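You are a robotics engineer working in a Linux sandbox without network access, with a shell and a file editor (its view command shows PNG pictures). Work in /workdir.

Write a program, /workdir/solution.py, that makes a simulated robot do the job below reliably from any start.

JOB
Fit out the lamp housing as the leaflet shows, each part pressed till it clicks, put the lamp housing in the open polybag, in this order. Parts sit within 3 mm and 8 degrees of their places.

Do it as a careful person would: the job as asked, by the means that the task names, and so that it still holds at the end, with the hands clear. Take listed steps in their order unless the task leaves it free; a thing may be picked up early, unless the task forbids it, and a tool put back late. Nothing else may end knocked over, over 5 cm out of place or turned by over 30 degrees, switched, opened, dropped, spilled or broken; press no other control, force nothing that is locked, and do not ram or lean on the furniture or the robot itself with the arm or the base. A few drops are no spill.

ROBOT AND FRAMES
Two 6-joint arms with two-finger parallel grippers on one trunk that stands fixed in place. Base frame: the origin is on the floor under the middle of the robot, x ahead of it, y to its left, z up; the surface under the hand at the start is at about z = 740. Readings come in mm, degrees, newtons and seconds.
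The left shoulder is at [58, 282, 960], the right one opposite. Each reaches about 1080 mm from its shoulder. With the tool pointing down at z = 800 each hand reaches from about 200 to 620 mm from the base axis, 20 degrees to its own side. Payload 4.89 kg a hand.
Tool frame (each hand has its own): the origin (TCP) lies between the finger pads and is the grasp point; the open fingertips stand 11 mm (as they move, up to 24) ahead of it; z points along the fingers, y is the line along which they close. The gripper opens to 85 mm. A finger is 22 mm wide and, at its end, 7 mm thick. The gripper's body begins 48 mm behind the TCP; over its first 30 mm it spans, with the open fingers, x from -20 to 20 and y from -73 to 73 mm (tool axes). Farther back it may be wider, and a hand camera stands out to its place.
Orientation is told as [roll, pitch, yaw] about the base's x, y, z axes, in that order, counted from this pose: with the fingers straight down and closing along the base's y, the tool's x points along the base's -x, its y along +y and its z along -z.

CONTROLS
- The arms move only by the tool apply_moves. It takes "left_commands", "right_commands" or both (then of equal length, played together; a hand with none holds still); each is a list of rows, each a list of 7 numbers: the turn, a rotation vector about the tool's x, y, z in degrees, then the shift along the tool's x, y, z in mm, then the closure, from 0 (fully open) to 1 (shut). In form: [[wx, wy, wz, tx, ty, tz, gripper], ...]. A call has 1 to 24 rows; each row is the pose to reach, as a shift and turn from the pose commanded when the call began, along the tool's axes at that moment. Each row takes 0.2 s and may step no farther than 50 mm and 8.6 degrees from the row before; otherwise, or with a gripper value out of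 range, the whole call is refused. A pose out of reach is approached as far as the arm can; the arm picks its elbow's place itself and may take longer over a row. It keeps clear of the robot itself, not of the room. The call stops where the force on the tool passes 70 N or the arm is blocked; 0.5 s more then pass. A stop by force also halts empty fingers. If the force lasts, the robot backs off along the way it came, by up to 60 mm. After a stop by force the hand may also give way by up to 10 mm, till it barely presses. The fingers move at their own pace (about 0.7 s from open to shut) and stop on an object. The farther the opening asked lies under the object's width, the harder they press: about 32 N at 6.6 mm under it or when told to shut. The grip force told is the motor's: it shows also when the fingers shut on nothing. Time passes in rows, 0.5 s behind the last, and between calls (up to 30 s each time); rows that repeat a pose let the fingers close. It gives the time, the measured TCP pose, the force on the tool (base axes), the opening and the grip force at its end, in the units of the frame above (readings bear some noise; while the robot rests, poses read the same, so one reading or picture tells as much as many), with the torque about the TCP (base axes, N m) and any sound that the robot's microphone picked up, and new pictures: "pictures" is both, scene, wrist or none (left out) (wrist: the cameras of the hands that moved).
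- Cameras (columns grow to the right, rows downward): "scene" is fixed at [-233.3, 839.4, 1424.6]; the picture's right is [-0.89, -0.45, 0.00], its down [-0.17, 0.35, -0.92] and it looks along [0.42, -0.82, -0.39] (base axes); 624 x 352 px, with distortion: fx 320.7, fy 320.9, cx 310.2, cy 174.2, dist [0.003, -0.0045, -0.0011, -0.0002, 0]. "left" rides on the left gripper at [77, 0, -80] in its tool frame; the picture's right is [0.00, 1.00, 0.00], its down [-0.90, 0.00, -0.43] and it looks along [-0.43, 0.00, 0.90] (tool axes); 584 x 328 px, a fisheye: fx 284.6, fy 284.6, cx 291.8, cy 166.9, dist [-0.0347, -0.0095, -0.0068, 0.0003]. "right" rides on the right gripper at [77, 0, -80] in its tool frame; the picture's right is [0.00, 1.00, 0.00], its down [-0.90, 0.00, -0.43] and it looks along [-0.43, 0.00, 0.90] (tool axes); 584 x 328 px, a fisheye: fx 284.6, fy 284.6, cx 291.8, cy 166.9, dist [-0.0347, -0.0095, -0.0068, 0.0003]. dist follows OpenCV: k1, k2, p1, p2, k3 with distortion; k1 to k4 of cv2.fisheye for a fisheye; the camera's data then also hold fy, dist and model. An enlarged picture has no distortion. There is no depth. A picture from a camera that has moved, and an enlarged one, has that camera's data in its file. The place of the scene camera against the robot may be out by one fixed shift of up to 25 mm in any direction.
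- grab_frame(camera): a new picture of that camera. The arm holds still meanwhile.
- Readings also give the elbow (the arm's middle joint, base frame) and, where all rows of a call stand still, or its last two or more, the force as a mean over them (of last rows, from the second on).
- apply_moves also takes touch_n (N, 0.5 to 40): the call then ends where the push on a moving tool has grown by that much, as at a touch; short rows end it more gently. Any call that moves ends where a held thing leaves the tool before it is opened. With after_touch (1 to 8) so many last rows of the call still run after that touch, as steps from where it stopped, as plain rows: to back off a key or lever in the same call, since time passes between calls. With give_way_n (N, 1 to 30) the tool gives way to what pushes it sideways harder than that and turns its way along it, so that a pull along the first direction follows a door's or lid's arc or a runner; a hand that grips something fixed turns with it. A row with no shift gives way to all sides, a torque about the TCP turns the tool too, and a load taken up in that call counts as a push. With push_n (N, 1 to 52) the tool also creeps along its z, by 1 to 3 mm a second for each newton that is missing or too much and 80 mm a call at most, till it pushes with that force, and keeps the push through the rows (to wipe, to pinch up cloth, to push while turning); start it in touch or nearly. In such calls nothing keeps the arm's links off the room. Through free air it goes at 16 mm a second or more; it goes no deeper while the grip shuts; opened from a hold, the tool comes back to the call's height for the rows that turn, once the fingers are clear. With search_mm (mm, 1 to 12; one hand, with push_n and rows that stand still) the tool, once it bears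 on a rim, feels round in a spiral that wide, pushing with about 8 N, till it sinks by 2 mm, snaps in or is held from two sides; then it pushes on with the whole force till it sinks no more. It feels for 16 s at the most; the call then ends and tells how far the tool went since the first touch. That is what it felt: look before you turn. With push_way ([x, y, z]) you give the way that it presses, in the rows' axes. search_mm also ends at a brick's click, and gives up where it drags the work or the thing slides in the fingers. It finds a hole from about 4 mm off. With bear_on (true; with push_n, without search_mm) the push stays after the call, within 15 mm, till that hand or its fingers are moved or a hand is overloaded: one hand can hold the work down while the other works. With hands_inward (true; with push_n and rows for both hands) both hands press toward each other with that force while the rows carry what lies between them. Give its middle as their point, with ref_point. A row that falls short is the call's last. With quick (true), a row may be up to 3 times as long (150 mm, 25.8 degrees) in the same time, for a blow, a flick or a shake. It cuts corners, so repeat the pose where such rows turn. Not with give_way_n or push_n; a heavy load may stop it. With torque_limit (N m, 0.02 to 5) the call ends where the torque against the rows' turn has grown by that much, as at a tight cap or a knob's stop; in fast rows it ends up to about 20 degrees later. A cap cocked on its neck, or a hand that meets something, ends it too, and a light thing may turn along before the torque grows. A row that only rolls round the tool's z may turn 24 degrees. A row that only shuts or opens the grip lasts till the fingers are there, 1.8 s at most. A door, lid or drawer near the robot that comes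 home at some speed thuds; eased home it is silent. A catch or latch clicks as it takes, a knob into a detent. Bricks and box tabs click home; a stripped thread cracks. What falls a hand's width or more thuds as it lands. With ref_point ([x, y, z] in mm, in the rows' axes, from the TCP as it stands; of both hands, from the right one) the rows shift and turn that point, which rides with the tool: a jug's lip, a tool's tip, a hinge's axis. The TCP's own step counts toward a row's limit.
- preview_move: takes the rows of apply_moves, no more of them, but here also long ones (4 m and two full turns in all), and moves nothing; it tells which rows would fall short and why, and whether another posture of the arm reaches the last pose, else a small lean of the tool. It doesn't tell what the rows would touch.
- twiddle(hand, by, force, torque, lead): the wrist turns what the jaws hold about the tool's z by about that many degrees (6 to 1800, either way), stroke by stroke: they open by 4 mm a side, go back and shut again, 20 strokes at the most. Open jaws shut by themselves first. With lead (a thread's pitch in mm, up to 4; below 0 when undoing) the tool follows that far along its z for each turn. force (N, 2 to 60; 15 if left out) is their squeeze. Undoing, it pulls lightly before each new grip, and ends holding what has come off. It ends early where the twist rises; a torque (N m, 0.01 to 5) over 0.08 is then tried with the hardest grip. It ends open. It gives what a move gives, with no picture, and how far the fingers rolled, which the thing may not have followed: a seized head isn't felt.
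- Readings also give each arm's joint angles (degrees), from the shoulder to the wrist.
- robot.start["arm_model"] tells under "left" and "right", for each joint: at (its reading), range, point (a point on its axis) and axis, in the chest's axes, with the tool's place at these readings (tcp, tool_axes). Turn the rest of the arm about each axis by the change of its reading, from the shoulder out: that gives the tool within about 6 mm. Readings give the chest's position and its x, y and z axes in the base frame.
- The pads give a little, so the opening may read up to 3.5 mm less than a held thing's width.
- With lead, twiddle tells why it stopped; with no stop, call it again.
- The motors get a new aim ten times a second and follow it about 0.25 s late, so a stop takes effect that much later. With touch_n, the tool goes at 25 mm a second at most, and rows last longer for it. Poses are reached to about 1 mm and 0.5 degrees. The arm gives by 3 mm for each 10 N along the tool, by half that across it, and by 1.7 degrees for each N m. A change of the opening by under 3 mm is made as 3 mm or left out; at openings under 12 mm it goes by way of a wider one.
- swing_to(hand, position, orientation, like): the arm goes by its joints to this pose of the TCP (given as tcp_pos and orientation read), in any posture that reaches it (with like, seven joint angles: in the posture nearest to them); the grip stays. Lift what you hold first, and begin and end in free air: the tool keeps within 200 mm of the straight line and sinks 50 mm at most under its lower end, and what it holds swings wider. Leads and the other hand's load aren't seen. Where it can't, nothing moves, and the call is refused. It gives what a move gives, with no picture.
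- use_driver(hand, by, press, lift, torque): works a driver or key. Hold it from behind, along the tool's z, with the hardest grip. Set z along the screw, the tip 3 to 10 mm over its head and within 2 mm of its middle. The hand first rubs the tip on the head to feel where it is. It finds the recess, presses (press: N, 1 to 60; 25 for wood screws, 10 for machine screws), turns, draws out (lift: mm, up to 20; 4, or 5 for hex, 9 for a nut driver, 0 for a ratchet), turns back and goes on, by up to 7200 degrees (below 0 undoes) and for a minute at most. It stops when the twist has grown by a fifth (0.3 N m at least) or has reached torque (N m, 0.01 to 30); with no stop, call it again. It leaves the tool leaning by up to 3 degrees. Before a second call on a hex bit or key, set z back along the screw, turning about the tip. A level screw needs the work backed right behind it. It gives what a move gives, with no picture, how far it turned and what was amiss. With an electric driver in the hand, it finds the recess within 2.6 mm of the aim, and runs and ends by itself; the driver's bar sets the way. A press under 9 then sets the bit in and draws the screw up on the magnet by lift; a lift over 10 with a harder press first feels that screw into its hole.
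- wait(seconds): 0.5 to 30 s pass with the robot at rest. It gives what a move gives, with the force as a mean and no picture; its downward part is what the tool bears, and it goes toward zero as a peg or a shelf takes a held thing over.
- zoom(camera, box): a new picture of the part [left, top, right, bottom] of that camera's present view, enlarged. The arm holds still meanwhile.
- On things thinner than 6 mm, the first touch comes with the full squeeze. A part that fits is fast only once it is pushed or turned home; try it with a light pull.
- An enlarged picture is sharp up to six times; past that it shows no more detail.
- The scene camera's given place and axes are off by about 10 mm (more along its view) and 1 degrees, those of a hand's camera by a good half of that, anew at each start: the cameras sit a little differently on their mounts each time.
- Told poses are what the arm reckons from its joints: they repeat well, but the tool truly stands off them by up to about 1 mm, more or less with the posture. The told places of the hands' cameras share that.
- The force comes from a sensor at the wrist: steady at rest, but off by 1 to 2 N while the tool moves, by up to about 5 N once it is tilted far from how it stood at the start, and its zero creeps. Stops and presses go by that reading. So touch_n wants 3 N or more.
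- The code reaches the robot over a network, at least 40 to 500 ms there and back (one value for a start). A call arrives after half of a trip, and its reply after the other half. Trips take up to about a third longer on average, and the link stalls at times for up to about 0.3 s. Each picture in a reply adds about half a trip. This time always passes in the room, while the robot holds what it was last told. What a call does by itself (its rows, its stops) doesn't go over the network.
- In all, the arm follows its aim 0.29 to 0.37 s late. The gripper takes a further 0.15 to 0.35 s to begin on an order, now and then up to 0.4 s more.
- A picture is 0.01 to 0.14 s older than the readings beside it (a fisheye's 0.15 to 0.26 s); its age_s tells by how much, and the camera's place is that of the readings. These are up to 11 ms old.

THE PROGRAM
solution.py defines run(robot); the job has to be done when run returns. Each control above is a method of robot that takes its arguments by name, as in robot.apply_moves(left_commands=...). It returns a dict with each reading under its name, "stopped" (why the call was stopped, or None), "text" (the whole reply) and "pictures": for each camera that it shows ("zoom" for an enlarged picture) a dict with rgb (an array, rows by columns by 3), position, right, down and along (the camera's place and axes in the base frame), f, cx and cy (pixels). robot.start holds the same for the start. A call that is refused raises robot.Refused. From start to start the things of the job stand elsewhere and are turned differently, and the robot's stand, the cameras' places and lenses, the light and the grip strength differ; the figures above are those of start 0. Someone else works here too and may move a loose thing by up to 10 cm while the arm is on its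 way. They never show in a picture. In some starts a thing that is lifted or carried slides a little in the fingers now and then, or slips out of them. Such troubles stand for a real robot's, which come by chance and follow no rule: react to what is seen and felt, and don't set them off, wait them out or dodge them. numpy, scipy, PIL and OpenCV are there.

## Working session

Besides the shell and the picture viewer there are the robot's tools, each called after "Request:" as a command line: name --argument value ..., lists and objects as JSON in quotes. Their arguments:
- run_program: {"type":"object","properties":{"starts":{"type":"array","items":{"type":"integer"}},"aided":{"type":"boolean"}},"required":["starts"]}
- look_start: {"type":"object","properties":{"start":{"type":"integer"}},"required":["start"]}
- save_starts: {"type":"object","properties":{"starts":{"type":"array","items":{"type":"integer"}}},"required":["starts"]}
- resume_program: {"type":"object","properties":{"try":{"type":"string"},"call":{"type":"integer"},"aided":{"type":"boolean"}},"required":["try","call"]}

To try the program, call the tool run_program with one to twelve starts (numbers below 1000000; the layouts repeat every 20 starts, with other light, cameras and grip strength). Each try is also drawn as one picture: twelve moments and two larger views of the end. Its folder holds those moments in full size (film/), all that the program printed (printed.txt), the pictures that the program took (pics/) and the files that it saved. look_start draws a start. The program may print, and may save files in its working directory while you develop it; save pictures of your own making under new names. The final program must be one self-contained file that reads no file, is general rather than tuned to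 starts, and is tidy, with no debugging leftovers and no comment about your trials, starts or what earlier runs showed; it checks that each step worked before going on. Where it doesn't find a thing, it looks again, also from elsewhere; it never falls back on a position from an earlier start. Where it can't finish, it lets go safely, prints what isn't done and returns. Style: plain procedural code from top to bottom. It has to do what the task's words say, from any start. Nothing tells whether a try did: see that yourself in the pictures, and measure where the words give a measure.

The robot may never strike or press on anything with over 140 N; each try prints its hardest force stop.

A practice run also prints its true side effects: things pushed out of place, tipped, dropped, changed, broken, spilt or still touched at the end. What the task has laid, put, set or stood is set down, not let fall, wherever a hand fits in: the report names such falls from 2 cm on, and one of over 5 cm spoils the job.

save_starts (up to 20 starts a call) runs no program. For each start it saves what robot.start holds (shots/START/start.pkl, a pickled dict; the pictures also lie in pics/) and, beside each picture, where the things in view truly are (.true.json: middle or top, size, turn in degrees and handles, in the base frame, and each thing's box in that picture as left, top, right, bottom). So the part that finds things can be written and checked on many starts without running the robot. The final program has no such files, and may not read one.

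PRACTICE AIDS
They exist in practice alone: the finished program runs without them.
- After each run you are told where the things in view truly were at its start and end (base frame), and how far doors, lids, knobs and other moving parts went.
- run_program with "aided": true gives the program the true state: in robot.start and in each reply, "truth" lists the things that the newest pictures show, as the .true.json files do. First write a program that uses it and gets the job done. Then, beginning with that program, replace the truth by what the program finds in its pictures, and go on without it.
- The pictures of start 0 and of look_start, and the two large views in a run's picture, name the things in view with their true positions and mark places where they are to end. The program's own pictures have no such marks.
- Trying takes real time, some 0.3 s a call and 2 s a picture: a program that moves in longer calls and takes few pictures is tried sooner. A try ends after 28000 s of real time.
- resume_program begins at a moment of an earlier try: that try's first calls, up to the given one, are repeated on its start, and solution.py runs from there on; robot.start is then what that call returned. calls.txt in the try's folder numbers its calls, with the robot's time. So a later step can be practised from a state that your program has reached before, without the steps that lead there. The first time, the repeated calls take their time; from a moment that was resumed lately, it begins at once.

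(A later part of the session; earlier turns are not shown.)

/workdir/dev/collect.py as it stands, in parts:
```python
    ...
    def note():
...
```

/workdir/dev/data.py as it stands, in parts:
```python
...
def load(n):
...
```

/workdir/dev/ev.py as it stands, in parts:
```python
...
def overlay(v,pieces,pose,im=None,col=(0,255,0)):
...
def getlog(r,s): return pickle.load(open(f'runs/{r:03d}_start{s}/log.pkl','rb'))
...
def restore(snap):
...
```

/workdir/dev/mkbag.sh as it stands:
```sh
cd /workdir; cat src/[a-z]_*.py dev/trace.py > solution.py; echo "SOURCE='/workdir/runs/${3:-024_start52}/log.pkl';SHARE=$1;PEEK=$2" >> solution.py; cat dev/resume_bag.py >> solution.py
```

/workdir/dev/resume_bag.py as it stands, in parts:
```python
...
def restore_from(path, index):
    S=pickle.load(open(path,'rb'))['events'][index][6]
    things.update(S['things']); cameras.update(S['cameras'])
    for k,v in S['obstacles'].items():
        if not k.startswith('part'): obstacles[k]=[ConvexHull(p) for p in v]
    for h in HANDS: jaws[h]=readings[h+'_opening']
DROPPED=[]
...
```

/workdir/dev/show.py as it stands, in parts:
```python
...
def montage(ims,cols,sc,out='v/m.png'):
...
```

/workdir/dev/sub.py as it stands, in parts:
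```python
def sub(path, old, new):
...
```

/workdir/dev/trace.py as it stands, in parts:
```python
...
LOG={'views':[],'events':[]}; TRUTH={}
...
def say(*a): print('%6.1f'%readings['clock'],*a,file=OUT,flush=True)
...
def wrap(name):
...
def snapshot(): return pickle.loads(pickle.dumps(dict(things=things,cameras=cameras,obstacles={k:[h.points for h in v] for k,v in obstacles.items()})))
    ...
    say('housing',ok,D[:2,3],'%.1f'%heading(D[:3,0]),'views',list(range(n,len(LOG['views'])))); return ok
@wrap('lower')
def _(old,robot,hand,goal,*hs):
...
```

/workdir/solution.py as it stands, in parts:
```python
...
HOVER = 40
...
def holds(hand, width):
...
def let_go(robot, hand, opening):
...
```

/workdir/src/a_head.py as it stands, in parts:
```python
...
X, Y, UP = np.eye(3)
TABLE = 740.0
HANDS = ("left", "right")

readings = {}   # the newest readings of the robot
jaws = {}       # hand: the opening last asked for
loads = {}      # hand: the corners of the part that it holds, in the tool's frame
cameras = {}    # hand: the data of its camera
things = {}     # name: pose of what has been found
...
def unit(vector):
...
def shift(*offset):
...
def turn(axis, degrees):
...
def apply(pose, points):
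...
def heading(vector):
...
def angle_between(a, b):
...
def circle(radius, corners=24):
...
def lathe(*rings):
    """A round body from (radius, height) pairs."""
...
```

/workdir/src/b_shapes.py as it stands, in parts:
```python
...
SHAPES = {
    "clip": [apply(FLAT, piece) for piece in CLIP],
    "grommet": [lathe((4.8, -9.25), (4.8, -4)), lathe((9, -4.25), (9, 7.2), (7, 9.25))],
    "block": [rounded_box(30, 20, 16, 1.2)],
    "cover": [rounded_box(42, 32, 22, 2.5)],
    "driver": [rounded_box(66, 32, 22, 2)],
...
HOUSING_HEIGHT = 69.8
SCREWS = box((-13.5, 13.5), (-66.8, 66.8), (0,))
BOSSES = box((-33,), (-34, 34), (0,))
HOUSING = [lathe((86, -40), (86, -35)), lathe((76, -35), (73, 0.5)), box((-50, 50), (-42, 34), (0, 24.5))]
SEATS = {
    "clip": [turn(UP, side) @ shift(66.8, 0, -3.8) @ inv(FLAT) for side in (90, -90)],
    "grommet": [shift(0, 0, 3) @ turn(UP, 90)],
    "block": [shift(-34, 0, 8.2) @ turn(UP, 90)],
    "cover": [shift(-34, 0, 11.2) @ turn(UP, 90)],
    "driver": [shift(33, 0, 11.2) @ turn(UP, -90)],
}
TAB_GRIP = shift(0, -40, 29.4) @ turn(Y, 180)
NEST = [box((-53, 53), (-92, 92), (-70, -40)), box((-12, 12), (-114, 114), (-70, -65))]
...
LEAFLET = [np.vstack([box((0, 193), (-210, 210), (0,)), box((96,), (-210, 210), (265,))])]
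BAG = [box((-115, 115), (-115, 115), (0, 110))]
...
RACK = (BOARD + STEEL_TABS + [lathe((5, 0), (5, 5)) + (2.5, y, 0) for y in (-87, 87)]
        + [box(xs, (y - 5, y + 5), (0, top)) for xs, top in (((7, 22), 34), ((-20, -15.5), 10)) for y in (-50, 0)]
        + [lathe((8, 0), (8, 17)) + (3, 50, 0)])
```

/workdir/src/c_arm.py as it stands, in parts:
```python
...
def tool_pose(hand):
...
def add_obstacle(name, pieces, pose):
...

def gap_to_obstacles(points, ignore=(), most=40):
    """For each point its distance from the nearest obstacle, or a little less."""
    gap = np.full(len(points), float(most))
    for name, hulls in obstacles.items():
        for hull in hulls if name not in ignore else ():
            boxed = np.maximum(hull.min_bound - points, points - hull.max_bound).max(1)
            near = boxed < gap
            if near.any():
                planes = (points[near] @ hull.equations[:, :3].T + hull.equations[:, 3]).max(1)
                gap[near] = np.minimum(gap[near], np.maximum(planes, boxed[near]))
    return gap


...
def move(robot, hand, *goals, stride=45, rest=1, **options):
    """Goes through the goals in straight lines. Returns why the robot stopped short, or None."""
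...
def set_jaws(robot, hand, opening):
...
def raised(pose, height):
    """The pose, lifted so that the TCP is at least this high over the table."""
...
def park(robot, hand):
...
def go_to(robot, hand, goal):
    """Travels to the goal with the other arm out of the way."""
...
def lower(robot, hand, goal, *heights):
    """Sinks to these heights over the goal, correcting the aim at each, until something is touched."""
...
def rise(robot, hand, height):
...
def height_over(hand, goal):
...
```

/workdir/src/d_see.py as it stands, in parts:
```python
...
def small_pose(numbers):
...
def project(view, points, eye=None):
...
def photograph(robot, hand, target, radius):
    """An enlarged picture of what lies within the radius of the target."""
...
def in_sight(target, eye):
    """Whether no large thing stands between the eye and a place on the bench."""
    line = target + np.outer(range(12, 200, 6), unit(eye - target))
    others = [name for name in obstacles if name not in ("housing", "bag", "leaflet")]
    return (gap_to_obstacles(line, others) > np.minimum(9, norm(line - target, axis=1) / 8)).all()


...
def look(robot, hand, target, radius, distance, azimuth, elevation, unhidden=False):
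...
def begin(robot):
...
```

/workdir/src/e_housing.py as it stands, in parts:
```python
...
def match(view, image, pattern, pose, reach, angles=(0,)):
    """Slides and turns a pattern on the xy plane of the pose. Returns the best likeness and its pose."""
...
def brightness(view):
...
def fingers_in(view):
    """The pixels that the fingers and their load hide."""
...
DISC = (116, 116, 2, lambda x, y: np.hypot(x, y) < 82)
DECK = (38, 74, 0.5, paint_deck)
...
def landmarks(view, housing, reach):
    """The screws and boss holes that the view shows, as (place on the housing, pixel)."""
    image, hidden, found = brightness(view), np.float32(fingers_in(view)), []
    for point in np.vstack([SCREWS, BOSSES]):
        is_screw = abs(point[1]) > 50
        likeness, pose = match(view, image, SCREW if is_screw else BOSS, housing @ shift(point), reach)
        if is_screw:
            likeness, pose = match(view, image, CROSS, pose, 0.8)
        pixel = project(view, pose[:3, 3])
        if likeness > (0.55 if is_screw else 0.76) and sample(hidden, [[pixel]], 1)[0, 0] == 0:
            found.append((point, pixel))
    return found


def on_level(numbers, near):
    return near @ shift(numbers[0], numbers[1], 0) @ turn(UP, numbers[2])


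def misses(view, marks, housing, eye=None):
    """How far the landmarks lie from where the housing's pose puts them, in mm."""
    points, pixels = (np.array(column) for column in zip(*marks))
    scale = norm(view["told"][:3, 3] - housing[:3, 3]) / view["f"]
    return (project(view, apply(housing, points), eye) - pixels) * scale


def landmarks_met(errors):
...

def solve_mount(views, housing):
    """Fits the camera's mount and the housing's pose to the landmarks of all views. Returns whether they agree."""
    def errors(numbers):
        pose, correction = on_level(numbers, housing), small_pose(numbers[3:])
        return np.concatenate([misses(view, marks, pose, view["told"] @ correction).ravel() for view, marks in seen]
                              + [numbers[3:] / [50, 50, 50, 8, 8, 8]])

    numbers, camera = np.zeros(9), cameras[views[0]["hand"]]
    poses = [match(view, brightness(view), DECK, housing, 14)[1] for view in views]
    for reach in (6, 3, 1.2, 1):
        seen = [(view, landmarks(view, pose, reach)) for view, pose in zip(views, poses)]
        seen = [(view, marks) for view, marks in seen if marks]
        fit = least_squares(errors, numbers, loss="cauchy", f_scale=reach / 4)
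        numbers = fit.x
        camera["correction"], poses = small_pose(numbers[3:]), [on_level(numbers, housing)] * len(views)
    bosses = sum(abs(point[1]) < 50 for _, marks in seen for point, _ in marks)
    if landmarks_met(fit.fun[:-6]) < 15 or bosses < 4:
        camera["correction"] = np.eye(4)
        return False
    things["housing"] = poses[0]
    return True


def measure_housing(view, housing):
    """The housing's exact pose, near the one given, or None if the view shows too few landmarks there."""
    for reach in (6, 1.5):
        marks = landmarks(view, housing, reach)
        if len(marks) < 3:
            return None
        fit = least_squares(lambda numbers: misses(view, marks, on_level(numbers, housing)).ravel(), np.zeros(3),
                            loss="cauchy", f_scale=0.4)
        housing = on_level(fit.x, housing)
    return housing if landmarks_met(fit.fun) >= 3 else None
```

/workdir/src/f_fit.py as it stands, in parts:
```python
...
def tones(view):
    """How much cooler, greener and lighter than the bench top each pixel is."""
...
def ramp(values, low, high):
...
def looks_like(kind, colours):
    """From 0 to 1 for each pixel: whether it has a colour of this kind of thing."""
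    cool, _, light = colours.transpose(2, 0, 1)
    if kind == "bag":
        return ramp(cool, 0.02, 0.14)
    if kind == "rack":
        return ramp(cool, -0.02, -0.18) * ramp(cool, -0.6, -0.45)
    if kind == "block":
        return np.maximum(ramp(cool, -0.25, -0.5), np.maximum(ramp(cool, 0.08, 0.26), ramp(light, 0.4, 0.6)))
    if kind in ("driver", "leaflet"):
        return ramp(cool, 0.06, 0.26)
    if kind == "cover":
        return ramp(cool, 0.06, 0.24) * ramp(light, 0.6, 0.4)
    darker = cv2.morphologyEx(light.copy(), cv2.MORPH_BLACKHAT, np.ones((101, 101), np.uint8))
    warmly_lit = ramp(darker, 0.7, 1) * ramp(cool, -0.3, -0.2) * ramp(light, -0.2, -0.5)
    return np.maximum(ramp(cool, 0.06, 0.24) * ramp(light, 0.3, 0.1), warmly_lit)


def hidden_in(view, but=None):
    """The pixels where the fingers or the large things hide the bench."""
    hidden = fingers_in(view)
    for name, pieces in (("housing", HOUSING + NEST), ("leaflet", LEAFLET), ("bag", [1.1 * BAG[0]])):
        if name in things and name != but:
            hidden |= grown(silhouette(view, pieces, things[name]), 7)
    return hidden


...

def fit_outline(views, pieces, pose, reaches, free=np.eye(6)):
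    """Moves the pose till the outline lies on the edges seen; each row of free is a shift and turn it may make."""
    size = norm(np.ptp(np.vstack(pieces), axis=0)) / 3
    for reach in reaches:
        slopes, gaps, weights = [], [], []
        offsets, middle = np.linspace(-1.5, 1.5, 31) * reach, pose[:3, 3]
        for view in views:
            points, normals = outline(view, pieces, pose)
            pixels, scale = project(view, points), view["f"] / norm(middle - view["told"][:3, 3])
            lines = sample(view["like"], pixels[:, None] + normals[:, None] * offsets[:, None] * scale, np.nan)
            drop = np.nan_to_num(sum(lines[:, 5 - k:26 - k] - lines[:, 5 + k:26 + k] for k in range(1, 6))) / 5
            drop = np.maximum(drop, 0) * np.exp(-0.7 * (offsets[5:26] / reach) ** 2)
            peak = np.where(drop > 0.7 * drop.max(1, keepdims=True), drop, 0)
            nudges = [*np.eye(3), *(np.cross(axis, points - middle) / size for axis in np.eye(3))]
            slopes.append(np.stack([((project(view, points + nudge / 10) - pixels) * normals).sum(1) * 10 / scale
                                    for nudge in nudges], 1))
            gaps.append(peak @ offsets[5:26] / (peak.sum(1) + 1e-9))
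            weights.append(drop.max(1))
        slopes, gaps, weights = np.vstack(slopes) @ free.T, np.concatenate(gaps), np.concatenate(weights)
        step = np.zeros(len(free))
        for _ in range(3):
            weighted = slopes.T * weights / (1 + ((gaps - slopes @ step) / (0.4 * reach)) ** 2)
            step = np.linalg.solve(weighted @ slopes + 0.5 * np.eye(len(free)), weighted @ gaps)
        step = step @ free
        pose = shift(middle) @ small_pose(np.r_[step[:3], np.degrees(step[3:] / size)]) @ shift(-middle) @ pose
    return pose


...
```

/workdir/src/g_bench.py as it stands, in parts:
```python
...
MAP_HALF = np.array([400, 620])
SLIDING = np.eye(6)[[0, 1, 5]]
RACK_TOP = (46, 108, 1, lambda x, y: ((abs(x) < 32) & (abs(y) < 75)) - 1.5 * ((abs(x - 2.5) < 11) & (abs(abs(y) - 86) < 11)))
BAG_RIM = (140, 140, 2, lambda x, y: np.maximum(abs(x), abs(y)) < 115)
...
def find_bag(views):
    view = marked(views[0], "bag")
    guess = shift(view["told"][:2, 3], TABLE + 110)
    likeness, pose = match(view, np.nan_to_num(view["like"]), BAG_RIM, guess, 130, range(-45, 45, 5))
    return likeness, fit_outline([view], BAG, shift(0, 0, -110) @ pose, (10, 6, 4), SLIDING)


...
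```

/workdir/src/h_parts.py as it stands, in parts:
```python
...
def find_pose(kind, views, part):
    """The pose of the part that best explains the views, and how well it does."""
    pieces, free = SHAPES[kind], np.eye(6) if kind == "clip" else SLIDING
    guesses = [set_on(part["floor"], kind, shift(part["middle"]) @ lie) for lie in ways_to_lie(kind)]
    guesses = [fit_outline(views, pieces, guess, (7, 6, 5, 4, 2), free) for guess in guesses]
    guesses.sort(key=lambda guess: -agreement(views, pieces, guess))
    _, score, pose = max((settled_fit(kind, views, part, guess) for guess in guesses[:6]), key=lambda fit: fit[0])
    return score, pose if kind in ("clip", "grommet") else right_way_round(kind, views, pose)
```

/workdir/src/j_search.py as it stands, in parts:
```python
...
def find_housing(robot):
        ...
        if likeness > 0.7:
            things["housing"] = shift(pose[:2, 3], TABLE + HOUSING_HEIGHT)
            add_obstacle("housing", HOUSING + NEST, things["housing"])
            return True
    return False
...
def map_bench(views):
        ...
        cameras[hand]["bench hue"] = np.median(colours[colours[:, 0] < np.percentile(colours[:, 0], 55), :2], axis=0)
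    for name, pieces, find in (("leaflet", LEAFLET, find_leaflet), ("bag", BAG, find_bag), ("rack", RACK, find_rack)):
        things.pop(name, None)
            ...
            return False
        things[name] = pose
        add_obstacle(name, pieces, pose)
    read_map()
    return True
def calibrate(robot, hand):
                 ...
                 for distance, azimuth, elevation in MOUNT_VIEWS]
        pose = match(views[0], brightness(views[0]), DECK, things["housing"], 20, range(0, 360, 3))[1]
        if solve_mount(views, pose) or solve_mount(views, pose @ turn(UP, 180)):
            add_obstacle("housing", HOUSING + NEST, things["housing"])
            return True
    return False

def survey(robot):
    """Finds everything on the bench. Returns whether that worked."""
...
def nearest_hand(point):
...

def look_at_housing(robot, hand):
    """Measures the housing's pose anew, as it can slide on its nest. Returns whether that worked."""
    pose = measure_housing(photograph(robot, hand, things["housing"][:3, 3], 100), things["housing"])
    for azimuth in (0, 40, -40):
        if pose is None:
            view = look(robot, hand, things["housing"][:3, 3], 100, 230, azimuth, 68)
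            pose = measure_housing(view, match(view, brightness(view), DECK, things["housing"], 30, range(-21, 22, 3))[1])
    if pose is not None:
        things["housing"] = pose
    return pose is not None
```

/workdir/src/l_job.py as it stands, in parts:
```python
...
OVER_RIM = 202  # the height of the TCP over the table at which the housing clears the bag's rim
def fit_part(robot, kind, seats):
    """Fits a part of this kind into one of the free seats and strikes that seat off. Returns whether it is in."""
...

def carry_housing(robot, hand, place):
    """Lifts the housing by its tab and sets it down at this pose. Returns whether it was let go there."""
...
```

View /workdir/v/m.png

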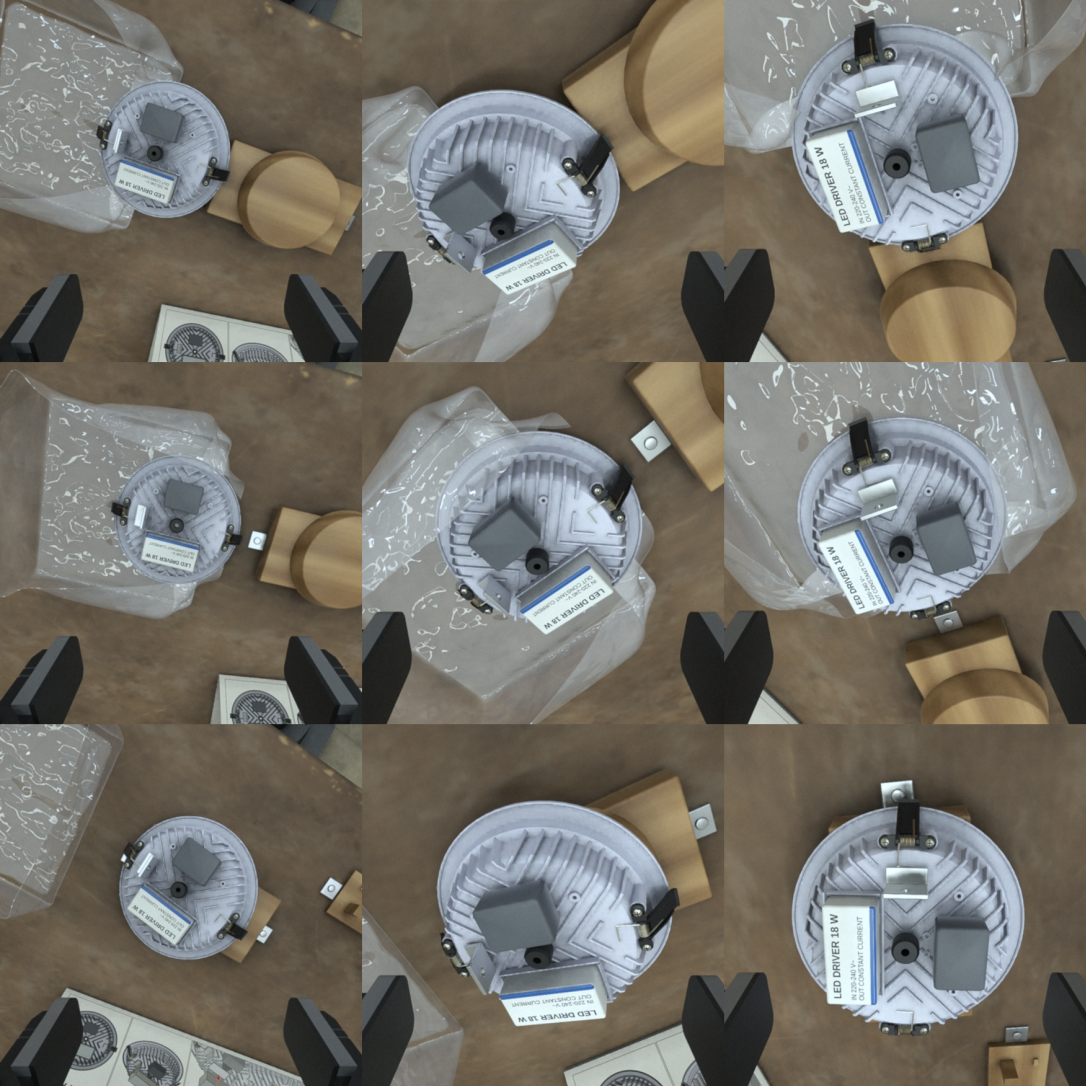

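```bash
cd /workdir && cat dev/ev.py | head -30; cat dev/show.py | head -30; cat > dev/t22.py <<'E'
import sys,pickle,glob,time
sys.path.insert(0,'dev')
exec(''.join(open(f).read() for f in sorted(glob.glob('src/[a-y]_*.py'))))
np.set_printoptions(precision=2,suppress=True,linewidth=170)
rows=[]
for run in sys.argv[1:]:
    L=pickle.load(open(glob.glob(f'runs/0{run}_*/log.pkl')[0],'rb')); S=L['snap']
    things.update(S['things']); cameras.update(S['cameras'])
    vs=[dict(v,rgb=cv2.imdecode(v['rgb'],1)) for v in L['views'][-3:]]
    rows.append(np.hstack([np.uint8(np.clip(np.dstack([tones(v)[...,0]]*3)*400,0,255)) for v in vs]+[np.uint8(np.clip(np.dstack([tones(vs[0])[...,2]]*3)*200,0,255))]))
    print([t for t in vs[0]['truth'] if 'housing' in t['name']])
cv2.imwrite('v/m.png',cv2.resize(np.vstack(rows),None,fx=.45,fy=.45,interpolation=cv2.INTER_AREA))
E
python3 dev/t22.py 27 28 29 30 | cut -c1-330
```

```text
import sys,pickle,glob,time
sys.path.insert(0,'dev')
from show import *
exec(''.join(open(f).read() for f in sorted(glob.glob('src/[a-y]_*.py'))))
np.set_printoptions(precision=2,suppress=True,linewidth=170)
def bgr(v): return np.ascontiguousarray(v['rgb'][...,::-1])
def overlay(v,pieces,pose,im=None,col=(0,255,0)):
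    if im is None: im=(255*(bgr(v)/255)**.7).astype(np.uint8)
    for u,w in project(v,outline(v,pieces,pose,200)[0]): cv2.circle(im,(int(round(u)),int(round(w))),1,col,-1)
    return im
def getlog(r,s): return pickle.load(open(f'runs/{r:03d}_start{s}/log.pkl','rb'))
def view(L,n):
    v=dict(L['views'][n]); v['rgb']=cv2.imdecode(v['rgb'],1)
    if 'in front' not in v: v['in front']=finger_shape(v['opening'])
    return v
def restore(snap):
    things.clear(); things.update(snap['things']); cameras.update(snap['cameras']); obstacles.clear()
    for k,v in snap['obstacles'].items(): obstacles[k]=[ConvexHull(p) for p in v]
def crop(v,im,p,r):
    u,w=project(v,p); h=r*v['f']/norm(p-v['told'][:3,3])
    return cv2.warpAffine(im,np.float32([[150/h,0,150-u*150/h],[0,150/h,150-w*150/h]]),(300,300),flags=cv2.INTER_CUBIC)
def show(L,e,tag=''):
    what,kind,ns,part,s,P,snap=e; restore(snap); out=[]
    for n in ns:
        v=view(L,n)
        if what=='housing':
            if kind is None: out.append(label(cv2.resize(bgr(v),(300,300)),f'{tag}{n}')); continue
            pose=v['tool']@inv(P)
        else: pose=P if P is not None else shift(part['middle'])
        out.append(label(crop(v,overlay(v,SHAPES[kind],pose),pose[:3,3],48 if kind=='driver' else 34),f'{tag}{n}'))
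import sys,pickle,cv2,numpy as np
def montage(ims,cols,sc,out='v/m.png'):
    ims=[cv2.resize(i,None,fx=sc,fy=sc,interpolation=cv2.INTER_CUBIC if sc>1 else cv2.INTER_AREA) for i in ims]
    ims=[i if i.ndim==3 else np.dstack([i]*3) for i in ims]
    h=max(i.shape[0] for i in ims); w=max(i.shape[1] for i in ims)
    rows=-(-len(ims)//cols); M=np.zeros((rows*h,cols*w,3),np.uint8)
    for k,i in enumerate(ims): M[k//cols*h:k//cols*h+i.shape[0],k%cols*w:k%cols*w+i.shape[1]]=i
    cv2.imwrite(out,M)
def label(im,t):
    im=np.ascontiguousarray(im); cv2.putText(im,str(t),(4,24),0,.8,(0,255,255),2); return im
if __name__=='__main__':
    L=pickle.load(open(sys.argv[1],'rb'))
    montage([label(v['rgb'][::-1,::-1,::-1],k) for k,v in L['views'].items()],6,.54)
[{'name': 'lamp housing', 'centre': [564.0, -44.0, 804.0], 'size': [172.0, 172.0, 64.0], 'yaw': -88.0, 'tilt': 24, 'foot_top_z': [740.0, 869.0], 'handles': [[566.0, -90.0, 808.0]]}]
[{'name': 'lamp housing', 'centre': [559.0, -130.0, 790.0], 'size': [172.0, 172.0, 64.0], 'yaw': -89.0, 'tilt': 9, 'foot_top_z': [742.0, 838.0], 'handles': [[561.0, -173.0, 806.0]]}]
[{'name': 'lamp housing', 'centre': [564.0, -171.0, 774.0], 'size': [172.0, 172.0, 64.0], 'yaw': -91.0, 'tilt': 1, 'foot_top_z': [740.0, 808.0], 'handles': [[563.0, -212.0, 795.0]]}]
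[{'name': 'lamp housing', 'centre': [563.0, 22.0, 817.0], 'size': [172.0, 172.0, 64.0], 'yaw': -96.0, 'tilt': 12, 'foot_top_z': [766.0, 868.0], 'handles': [[559.0, -22.0, 831.0]]}]
```

View /workdir/v/m.png

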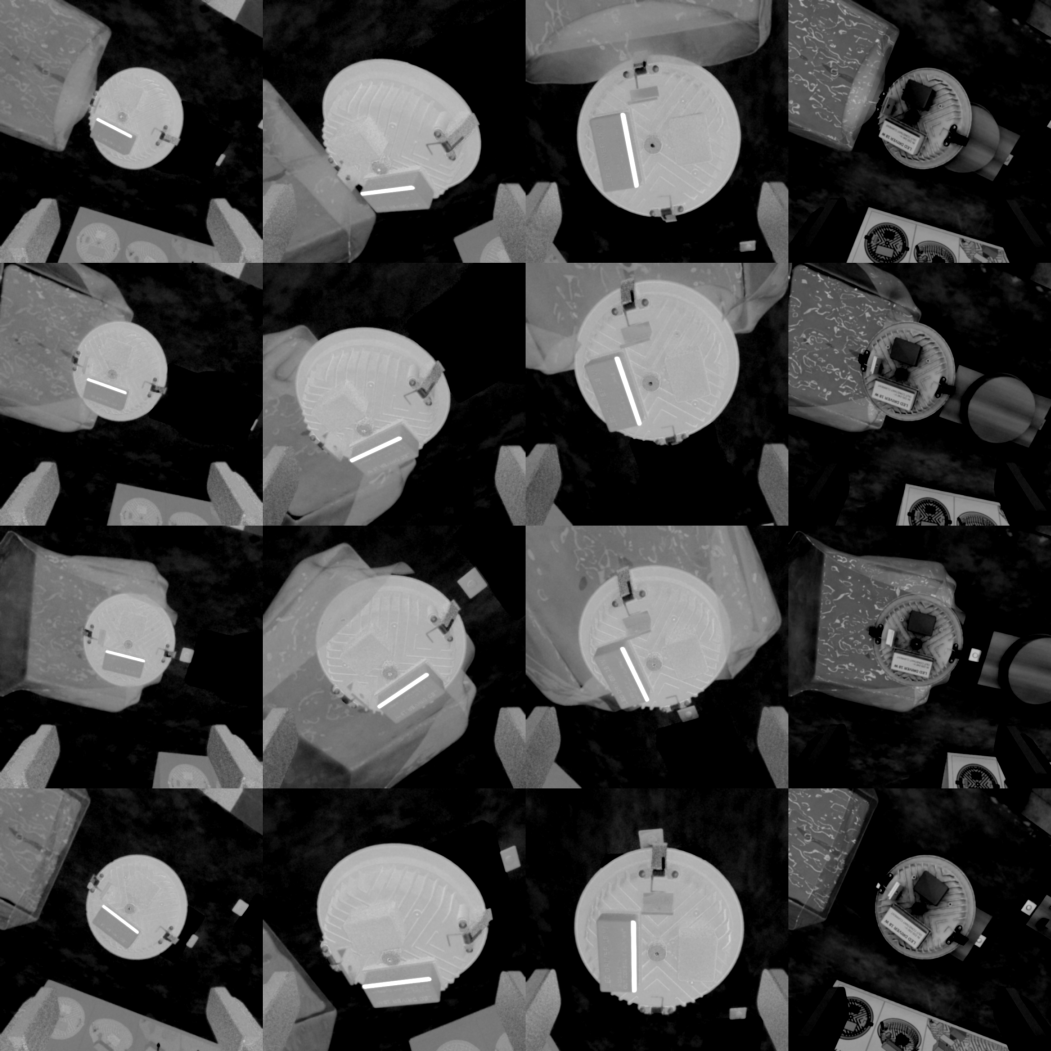

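```bash
cd /workdir && cat > dev/t23.py <<'E'
import sys,pickle,glob,time
sys.path.insert(0,'dev')
from show import *
exec(''.join(open(f).read() for f in sorted(glob.glob('src/[a-y]_*.py'))))
np.set_printoptions(precision=1,suppress=True,linewidth=170)
FITTED=HOUSING[:2]+[apply(SEATS[k][0],SHAPES[k][0]) for k in ('cover','driver')]
def measure(views, housing, free):
    for reach in (6, 3, 1.5):
        seen = [(view, marks) for view in views if (marks := landmarks(view, housing, reach))]
        if sum(len(marks) for _, marks in seen) < 3*len(views): return None,0
        fit = least_squares(lambda numbers: np.vstack([misses(view, marks, housing @ small_pose(numbers @ free)) for view, marks in seen]).ravel(), np.zeros(len(free)), loss="cauchy", f_scale=0.4)
        housing = housing @ small_pose(fit.x @ free)
    return housing, landmarks_met(fit.fun)
for run in sys.argv[1:]:
    L=pickle.load(open(glob.glob(f'runs/0{run}_*/log.pkl')[0],'rb')); S=L['snap']
    things.update(S['things']); cameras.update(S['cameras'])
    vs=[dict(v,rgb=cv2.imdecode(v['rgb'],1)) for v in L['views'][-3:]]
    T=[t for t in vs[0]['truth'] if 'housing' in t['name']][0]; t0=time.time()
    vs=[dict(v,like=np.float32(np.where(fingers_in(v),np.nan,ramp(tones(v)[...,0],0.15,0.5)))) for v in vs]
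    lk,pose=match(vs[0],np.nan_to_num(vs[0]['like']),DISC,shift(vs[0]['told'][:2,3],TABLE+30),200)
    pose=shift(0,0,30)@pose
    tell=lambda s,P: print('  ',s,apply(P,[0,0,-7.8]),'tilt %.0f yaw %.0f'%(angle_between(P[:3,2],UP),heading(P[:3,0])))
    print(run,T['centre'],T['tilt'],T['yaw']+90,'%.2f'%lk); tell('disc',pose)
    pose=fit_outline(vs,FITTED,pose,(25,20,15,12,9,6,4,3,2)); tell('outline',pose)
    v=max(vs,key=lambda v:unit(v['told'][:3,3]-pose[:3,3])@pose[:3,2])
    lk,pose=match(v,brightness(v),DECK,pose,10,range(-60,61,3)); tell('deck %.2f'%lk,pose)
    pose,n=measure(vs,pose,np.eye(6))
    if pose is not None: tell('marks %d %.1fs'%(n,time.time()-t0),pose)
E
python3 dev/t23.py 27 28 29 30
```

```text
27 [564.0, -44.0, 804.0] 24 2.0 0.88
   disc [562.6 -24.9 792.2] tilt 0 yaw 0
   outline [564.4 -44.9 802. ] tilt 26 yaw 4
   deck 0.45 [565.3 -43.9 802.4] tilt 26 yaw 4
28 [559.0, -130.0, 790.0] 9 1.0 0.81
   disc [ 556.2 -123.6  792.2] tilt 0 yaw 0
   outline [ 559.  -131.3  786.1] tilt 13 yaw 1
   deck 0.45 [ 559.  -129.8  786.4] tilt 13 yaw 1
29 [564.0, -171.0, 774.0] 1 -1.0 0.77
   disc [ 560.1 -172.2  792.2] tilt 0 yaw 0
   outline [ 563.6 -172.6  770.9] tilt 4 yaw -1
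   deck 0.43 [ 563.6 -172.1  770.9] tilt 4 yaw -1
30 [563.0, 22.0, 817.0] 12 -6.0 0.87
   disc [558.3  31.4 792.2] tilt 0 yaw 0
   outline [561.8  20.5 817.6] tilt 13 yaw -2
   deck 0.44 [563.   21.9 817.9] tilt 13 yaw -5
```

```bash
cd /workdir && cat dev/sub.py && python3 - <<'E'
import sys; sys.path.insert(0,'dev')
from sub import sub
sub('src/a_head.py','''HANDS = ("left", "right")
''','''HANDS = ("left", "right")
# The ways in which a fit may move a pose: each row is a shift and a turn.
FREE = np.eye(6)
SLIDING = FREE[[0, 1, 5]]
''')
sub('src/b_shapes.py','''        + [lathe((8, 0), (8, 17)) + (3, 50, 0)])
''','''        + [lathe((8, 0), (8, 17)) + (3, 50, 0)])
BODIES = {"housing": HOUSING, "nest": NEST, "leaflet": LEAFLET, "bag": BAG, "rack": RACK}
LARGE = ("housing", "nest", "leaflet", "bag")
''')
sub('src/c_arm.py','''def gap_to_obstacles(''','''def note(name, pose):
    things[name] = pose
    add_obstacle(name, BODIES[name], pose)


def gap_to_obstacles(''')
sub('src/d_see.py','if name not in ("housing", "bag", "leaflet")]','if name not in LARGE]')
sub('src/f_fit.py','''    for name, pieces in (("housing", HOUSING + NEST), ("leaflet", LEAFLET), ("bag", [1.1 * BAG[0]])):
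        if name in things and name != but:
''','''    for name in LARGE:
        if name in things and name != but:
            pieces = [1.1 * BAG[0]] if name == "bag" else BODIES[name]
''')
sub('src/f_fit.py','''    if kind == "rack":''','''    if kind == "housing":
        return ramp(cool, 0.15, 0.5)
    if kind == "rack":''')
sub('src/f_fit.py','''reaches, free=np.eye(6)):
    """Moves the pose till the outline lies on the edges seen; each row of free is a shift and turn it may make."""''','''reaches, free=FREE):
    """Moves the pose till the outline lies on the edges seen."""''')
sub('src/g_bench.py','''SLIDING = np.eye(6)[[0, 1, 5]]
''','')
sub('src/g_bench.py','np.nan_to_num(view["like"]), BAG_RIM','np.nan_to_num(view["like"], nan=0.5), BAG_RIM')
sub('src/h_parts.py','np.eye(6) if kind','FREE if kind')
sub('src/e_housing.py','''def on_level(numbers, near):
    return near @ shift(numbers[0], numbers[1], 0) @ turn(UP, numbers[2])


def misses(view, marks, housing, eye=None):
    """How far the landmarks lie from where the housing's pose puts them, in mm."""
    points, pixels = (np.array(column) for column in zip(*marks))
    scale = norm(view["told"][:3, 3] - housing[:3, 3]) / view["f"]
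    return (project(view, apply(housing, points), eye) - pixels) * scale
''','''def misses(marks, housing, correction=None):
    """How far the landmarks lie from where the housing's pose puts them, in mm."""
    result = []
    for view, point, pixel in marks:
        eye = None if correction is None else view["told"] @ correction
        scale = norm(view["told"][:3, 3] - housing[:3, 3]) / view["f"]
        result.extend((project(view, apply(housing, point), eye) - pixel) * scale)
    return np.array(result)
''')
sub('src/e_housing.py','''as (place on the housing, pixel)."""''','''as (view, place on the housing, pixel)."""''')
sub('src/e_housing.py','found.append((point, pixel))','found.append((view, point, pixel))')
s=open('src/e_housing.py').read()
s=s[:s.index('def solve_mount')]+'''def solve_mount(views, housing):
    """Fits the camera's mount and the housing's pose to the landmarks. Returns that pose, or None if they disagree."""
    def errors(numbers):
        return np.r_[misses(marks, housing @ small_pose(numbers[:3] @ SLIDING), small_pose(numbers[3:])),
                     numbers[3:] / [50, 50, 50, 8, 8, 8]]

    numbers, camera = np.zeros(9), cameras[views[0]["hand"]]
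    poses = [match(view, brightness(view), DECK, housing, 14)[1] for view in views]
    for reach in (6, 3, 1.2, 1):
        marks = [mark for view, pose in zip(views, poses) for mark in landmarks(view, pose, reach)]
        fit = least_squares(errors, numbers, loss="cauchy", f_scale=reach / 4)
        numbers = fit.x
        camera["correction"] = small_pose(numbers[3:])
        poses = [housing @ small_pose(numbers[:3] @ SLIDING)] * len(views)
    bosses = sum(abs(point[1]) < 50 for _, point, _ in marks)
    if landmarks_met(fit.fun[:-6]) >= 15 and bosses >= 4:
        return poses[0]
    camera["correction"] = np.eye(4)
    return None


def measure_housing(views, housing, free=SLIDING):
    """The housing's exact pose, near the one given, or None if the views show too few landmarks there."""
    for reach in (6, 1.5):
        marks = [mark for view in views for mark in landmarks(view, housing, reach)]
        if len(marks) < len(free):
            return None
        fit = least_squares(lambda numbers: misses(marks, housing @ small_pose(numbers @ free)), np.zeros(len(free)),
                            loss="cauchy", f_scale=0.4)
        housing = housing @ small_pose(fit.x @ free)
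    return housing if landmarks_met(fit.fun) >= len(free) else None


'''
open('src/e_housing.py','w').write(s)
sub('src/j_search.py','''            things["housing"] = shift(pose[:2, 3], TABLE + HOUSING_HEIGHT)
            add_obstacle("housing", HOUSING + NEST, things["housing"])
''','''            for name in ("housing", "nest"):
                note(name, shift(pose[:2, 3], TABLE + HOUSING_HEIGHT))
''')
sub('src/j_search.py','''    for name, pieces, find in (("leaflet", LEAFLET, find_leaflet), ("bag", BAG, find_bag), ("rack", RACK, find_rack)):''','''    for name, find in (("leaflet", find_leaflet), ("bag", find_bag), ("rack", find_rack)):''')
sub('src/j_search.py','''        things[name] = pose
        add_obstacle(name, pieces, pose)
''','''        note(name, pose)
''')
sub('src/j_search.py','''        pose = match(views[0], brightness(views[0]), DECK, things["housing"], 20, range(0, 360, 3))[1]
        if solve_mount(views, pose) or solve_mount(views, pose @ turn(UP, 180)):
            add_obstacle("housing", HOUSING + NEST, things["housing"])
            return True
''','''        guess = match(views[0], brightness(views[0]), DECK, things["housing"], 20, range(0, 360, 3))[1]
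        for twist in (0, 180):
            pose = solve_mount(views, guess @ turn(UP, twist))
            if pose is not None:
                note("housing", pose)
                note("nest", pose)
                return True
''')
s=open('src/j_search.py').read()
s=s[:s.index('def look_at_housing')]+'''def look_at_housing(robot, hand):
    """Measures the housing's pose anew, as it can slide on its nest. Returns whether that worked."""
    housing = things["housing"]
    pose = measure_housing([photograph(robot, hand, housing[:3, 3], 100)], housing)
    for azimuth in (0, 40, -40):
        if pose is None:
            view = look(robot, hand, housing[:3, 3], 100, 230, azimuth, 68)
            pose = measure_housing([view], match(view, brightness(view), DECK, housing, 30, range(-21, 22, 3))[1])
    if pose is not None:
        note("housing", pose)
    return pose is not None


def search_for_housing(robot, hand, swing):
    """Finds the fitted housing around its last known place, at any height and tilt. Returns whether that worked."""
    def housing_in(view):
        return dict(view, like=np.float32(np.where(fingers_in(view), np.nan, looks_like("housing", tones(view)))))

    guess = shift(things["housing"][:2, 3], TABLE + 30)
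    view = housing_in(look(robot, hand, guess[:3, 3], 260, 400, swing, 86))
    pose = shift(0, 0, 30) @ match(view, np.nan_to_num(view["like"]), DISC, guess, 170)[1]
    note("housing", pose)
    views = [housing_in(look(robot, hand, pose[:3, 3], 125, 260, azimuth + swing, elevation))
             for azimuth, elevation in ((0, 86), (-55, 62), (55, 62))]
    pieces = HOUSING[:2] + [apply(SEATS[kind][0], SHAPES[kind][0]) for kind in ("cover", "driver")]
    pose = fit_outline(views, pieces, pose, (25, 20, 15, 12, 9, 6, 4, 3, 2))
    view = max(views, key=lambda view: unit(view["told"][:3, 3] - pose[:3, 3]) @ pose[:3, 2])
    pose = measure_housing(views, match(view, brightness(view), DECK, pose, 10, range(-84, 85, 3))[1], FREE)
    if pose is not None:
        note("housing", pose)
    return pose is not None


'''
open('src/j_search.py','w').write(s)
s=open('src/l_job.py').read()
s=s[:s.index('def carry_housing')]+'''def lift_housing(robot, hand):
    """Grips the housing's tab and lifts it a little. Returns whether it is held."""
    goal = things["housing"] @ TAB_GRIP
    set_jaws(robot, hand, 16)
    go_to(robot, hand, goal @ shift(0, 0, -HOVER))
    for gap in (20, 0):
        if move(robot, hand, goal @ shift(0, 0, -gap), stride=2.5, touch_n=3.5):
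            break
    if norm(tool_pose(hand)[:3, 3] - goal[:3, 3]) > 5:
        return False
    set_jaws(robot, hand, 0)
    return holds(hand, TAB_THICKNESS) and not rise(robot, hand, 15)


def stand_housing(robot, hand, place):
    """Carries the housing over the bag's rim and lowers it at this pose. Returns whether it stands there."""
    start = shift(tool_pose(hand)[:3, 3]) @ turn(Y, 180)
    goal = place @ TAB_GRIP
    if not move(robot, hand, raised(start, OVER_RIM), raised(goal, OVER_RIM), stride=18, rest=2):
        lower(robot, hand, goal, 30, -8)
    return holds(hand, TAB_THICKNESS) and height_over(hand, goal) < 10


def carry_housing(robot, hand):
    """Sets the housing down in the bag, or failing that back on its nest. Returns whether it was set in the bag."""
    arrived = False
    if lift_housing(robot, hand):
        arrived = stand_housing(robot, hand, shift(things["bag"][:2, 3], TABLE + 42))
        if not arrived and holds(hand, TAB_THICKNESS):
            stand_housing(robot, hand, things["nest"])
        note("housing", tool_pose(hand) @ inv(TAB_GRIP))
    set_jaws(robot, hand, 16)
    move(robot, hand, tool_pose(hand) @ shift(0, 0, -HOVER), stride=12)
    move(robot, hand, raised(tool_pose(hand), OVER_RIM + 20), stride=20)
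    return arrived


def in_bag():
    x, y, z = apply(inv(things["bag"]), things["housing"][:3, 3])
    return max(abs(x), abs(y)) < 32 and z < 50 and angle_between(things["housing"][:3, 2], UP) < 6


def bag_housing(robot):
    """Puts the housing in the bag. Returns whether it is seen to stand there."""
    hand, set_in = nearest_hand(things["bag"][:3, 3]), False
    for attempt in range(8):
        swing = (0, 20, -20)[attempt % 3]
        if not search_for_housing(robot, hand, swing):
            continue
        likeness, pose = find_bag([look(robot, hand, things["bag"][:3, 3], 240, 430, swing, 88)])
        if likeness > 0.55:
            note("bag", pose)
        if set_in and in_bag():
            return True
        set_in = carry_housing(robot, hand)
    return False


def put_down_anything(robot, hand):
    if jaws[hand] == 0:
        lower(robot, hand, shift(0, 0, TABLE - tool_pose(hand)[2, 3]) @ tool_pose(hand), 0)
        let_go(robot, hand, min(85, readings[hand + "_opening"] + 12))


def run(robot):
    begin(robot)
    parts = ["clip", "clip", "grommet", "block", "cover", "driver"]
    seats = {kind: dict(enumerate(places)) for kind, places in SEATS.items()}
    bagged = False
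    try:
        if survey(robot):
            while parts and fit_part(robot, parts[0], seats[parts[0]]):
                parts.pop(0)
        bagged = not parts and bag_housing(robot)
    except robot.Refused as refusal:
        print("The robot refused a call:", refusal)
    for hand in HANDS:
        put_down_anything(robot, hand)
        park(robot, hand)
    if not bagged:
        print("Not done:", ", ".join([f"fitting the {kind}" for kind in parts] + ["bagging the housing"]))
'''
open('src/l_job.py','w').write(s)
sub('src/b_shapes.py','''TAB_GRIP = shift''','''TAB_THICKNESS = 2.5
TAB_GRIP = shift''')
s=open('dev/trace.py').read()
s=s.replace("@wrap('lower')","""@wrap('search_for_housing')
def _(old,robot,hand,swing):
    n=len(LOG['views']); ok=old(robot,hand,swing); P=things['housing']; LOG['events'].append(('housing',None,list(range(n,len(LOG['views']))),None,ok,None,snapshot()))
    say('search housing',ok,apply(P,[0,0,-7.8]),'tilt %.1f yaw %.1f'%(angle_between(P[:3,2],UP),heading(P[:3,0])),'views',n); return ok
@wrap('find_bag')
def _(old,views):
    l,P=old(views); say('bag %.2f'%l,P[:2,3],round(heading(P[:3,0])),'view',views[0]['n']); return l,P
@wrap('carry_housing')
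def _(old,robot,hand):
    r=old(robot,hand); say('carried' if r else 'CARRY FAILED'); return r
@wrap('lower')""")
open('dev/trace.py','w').write(s)
s=open('dev/resume_bag.py').read()
s=s.replace("    for h in HANDS: jaws","    note('housing',things['housing']); note('nest',things['housing'])\n    for h in HANDS: jaws")
open('dev/resume_bag.py','w').write(s)
E
sh dev/mkbag.sh 0.3 0; python3 -m pyflakes solution.py 2>/dev/null | head
```

```text
def sub(path, old, new):
    s=open(path).read(); assert s.count(old)==1,(path,old,s.count(old)); open(path,'w').write(s.replace(old,new))
```

Request:
resume_program --try "024_start52" --call 307 --aided true

```text
start 52: the program ran to its end; ended at 726 s after 80 calls; force stops 0; side effects: bag housing was dropped, not set down; lamp housing was let fall 10 cm into its place; picture: runs/031_start52/film.png
truly, at the start (base frame, mm): spring clip middle [716.0, 443.0, 747.0], turned -87.0 degrees; spring clip middle [374.0, 306.0, 747.0], turned 178.0 degrees; cable grommet middle [554.0, 214.0, 749.0], turned 139.0 degrees; terminal block middle [636.0, 207.0, 748.0], turned 136.0 degrees; terminal cover middle [617.0, 313.0, 751.0], turned -146.0 degrees; lamp driver middle [558.0, 463.0, 751.0], turned 95.0 degrees; lamp housing middle [562.0, 50.0, 802.0], turned -90.0 degrees; open polybag middle [562.0, -240.0, 779.0]; leaflet middle [852.0, 165.0, 873.0], turned -84.0 degrees
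truly, at the end (base frame, mm): spring clip middle [577.0, 49.0, 830.0], turned 85.0 degrees; spring clip middle [566.0, -91.0, 766.0], turned -94.0 degrees; cable grommet middle [573.0, -28.0, 815.0], turned -141.0 degrees; terminal cover middle [539.0, -31.0, 825.0], turned -94.0 degrees; lamp driver middle [606.0, -33.0, 820.0], turned -94.0 degrees; lamp housing middle [572.0, -24.0, 805.0], turned -94.0 degrees; open polybag middle [562.0, -241.0, 779.0]; leaflet middle [852.0, 165.0, 873.0], turned -84.0 degrees
```

```bash
cd /workdir && cut -c1-170 runs/031_start52/trace.txt; cat runs/031_start52/printed.txt | tail
```

```text
 596.2 search housing True [563.8  52.1 802.3] tilt 1.3 yaw -0.1 views 0
 601.0 bag 0.85 [ 562.7 -237.7] -1 view 4
 619.8    ! right [562.3 -74.1 942.3] F [-0.5, 0.0, 0.4] o 20.0 ['heard: thud']
 621.4 CHAOS drop housing [562.3 -74.1 942.2]
 626.0 CARRY FAILED
 639.3 search housing False [568.5  -4.  792.2] tilt 0.0 yaw 0.0 views 5
 655.0 search housing False [568.5  -6.  792.2] tilt 0.0 yaw 0.0 views 9
 669.0 search housing False [568.5  -6.  792.2] tilt 0.0 yaw 0.0 views 13
 683.1 search housing False [568.5  -6.  792.2] tilt 0.0 yaw 0.0 views 17
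 698.5 search housing False [570.5  -6.  792.2] tilt 0.0 yaw 0.0 views 21
 712.4 search housing False [568.5  -6.  792.2] tilt 0.0 yaw 0.0 views 25
 726.2 search housing False [568.5  -6.  792.2] tilt 0.0 yaw 0.0 views 29
 726.2 bagged False
```

```bash
cd /workdir && cat > dev/t23.py <<'E'
import sys
args=sys.argv[1:]; sys.argv=sys.argv[:1]
exec(open('dev/ev.py').read().split('def crop')[0])
ims=[]
for a in args:
    r,s,n=map(int,a.split(':')); L=getlog(r,s); restore(L['snap'])
    def housing_in(view): return dict(view, like=np.float32(np.where(fingers_in(view), np.nan, looks_like("housing", tones(view)))))
    v0=housing_in(view(L,n)); views=[housing_in(view(L,n+k)) for k in (1,2,3)]
    T=[t for t in v0['truth'] if 'housing' in t['name']][0]; print(a,T['centre'],T['tilt'],T['yaw']+90)
    tell=lambda s,P: print('  ',s,apply(P,[0,0,-7.8]),'tilt %.0f yaw %.0f'%(angle_between(P[:3,2],UP),heading(P[:3,0])))
    pose=shift(0,0,30)@match(v0,np.nan_to_num(v0['like']),DISC,shift(v0['told'][:2,3],TABLE+30),200)[1]
    pieces = HOUSING[:2] + [apply(SEATS[kind][0], SHAPES[kind][0]) for kind in ("cover", "driver")]
    pose = fit_outline(views, pieces, pose, (25, 20, 15, 12, 9, 6, 4, 3, 2)); tell('outline',pose)
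    v = max(views, key=lambda view: unit(view["told"][:3, 3] - pose[:3, 3]) @ pose[:3, 2])
    lk,pose=match(v, brightness(v), DECK, pose, 10, range(-84, 85, 3)); tell('deck %.2f'%lk,pose)
    for v in views:
        im=overlay(v,pieces,pose)
        for _,p,px in landmarks(v,pose,6): cv2.circle(im,tuple(np.int32(px)),5,(0,0,255),1)
        for px in project(v,apply(pose,np.vstack([SCREWS,BOSSES]))): cv2.circle(im,tuple(np.int32(px)),1,(255,0,0),2)
        ims.append(im)
    P=measure_housing(views,pose,FREE)
    if P is not None: tell('marks',P)
montage(ims,3,.8)
E
python3 dev/t23.py 31:52:5 31:52:9
```

```text
31:52:5 [572.0, -24.0, 805.0] 25 -4.0
   outline [574.53 -15.84 806.72] tilt 15 yaw 2
   deck 0.46 [575.26 -23.21 804.81] tilt 15 yaw -4
31:52:9 [572.0, -24.0, 805.0] 25 -4.0
   outline [572.39 -23.33 797.47] tilt 30 yaw 3
   deck 0.35 [565.24 -21.7  799.52] tilt 30 yaw 8
```

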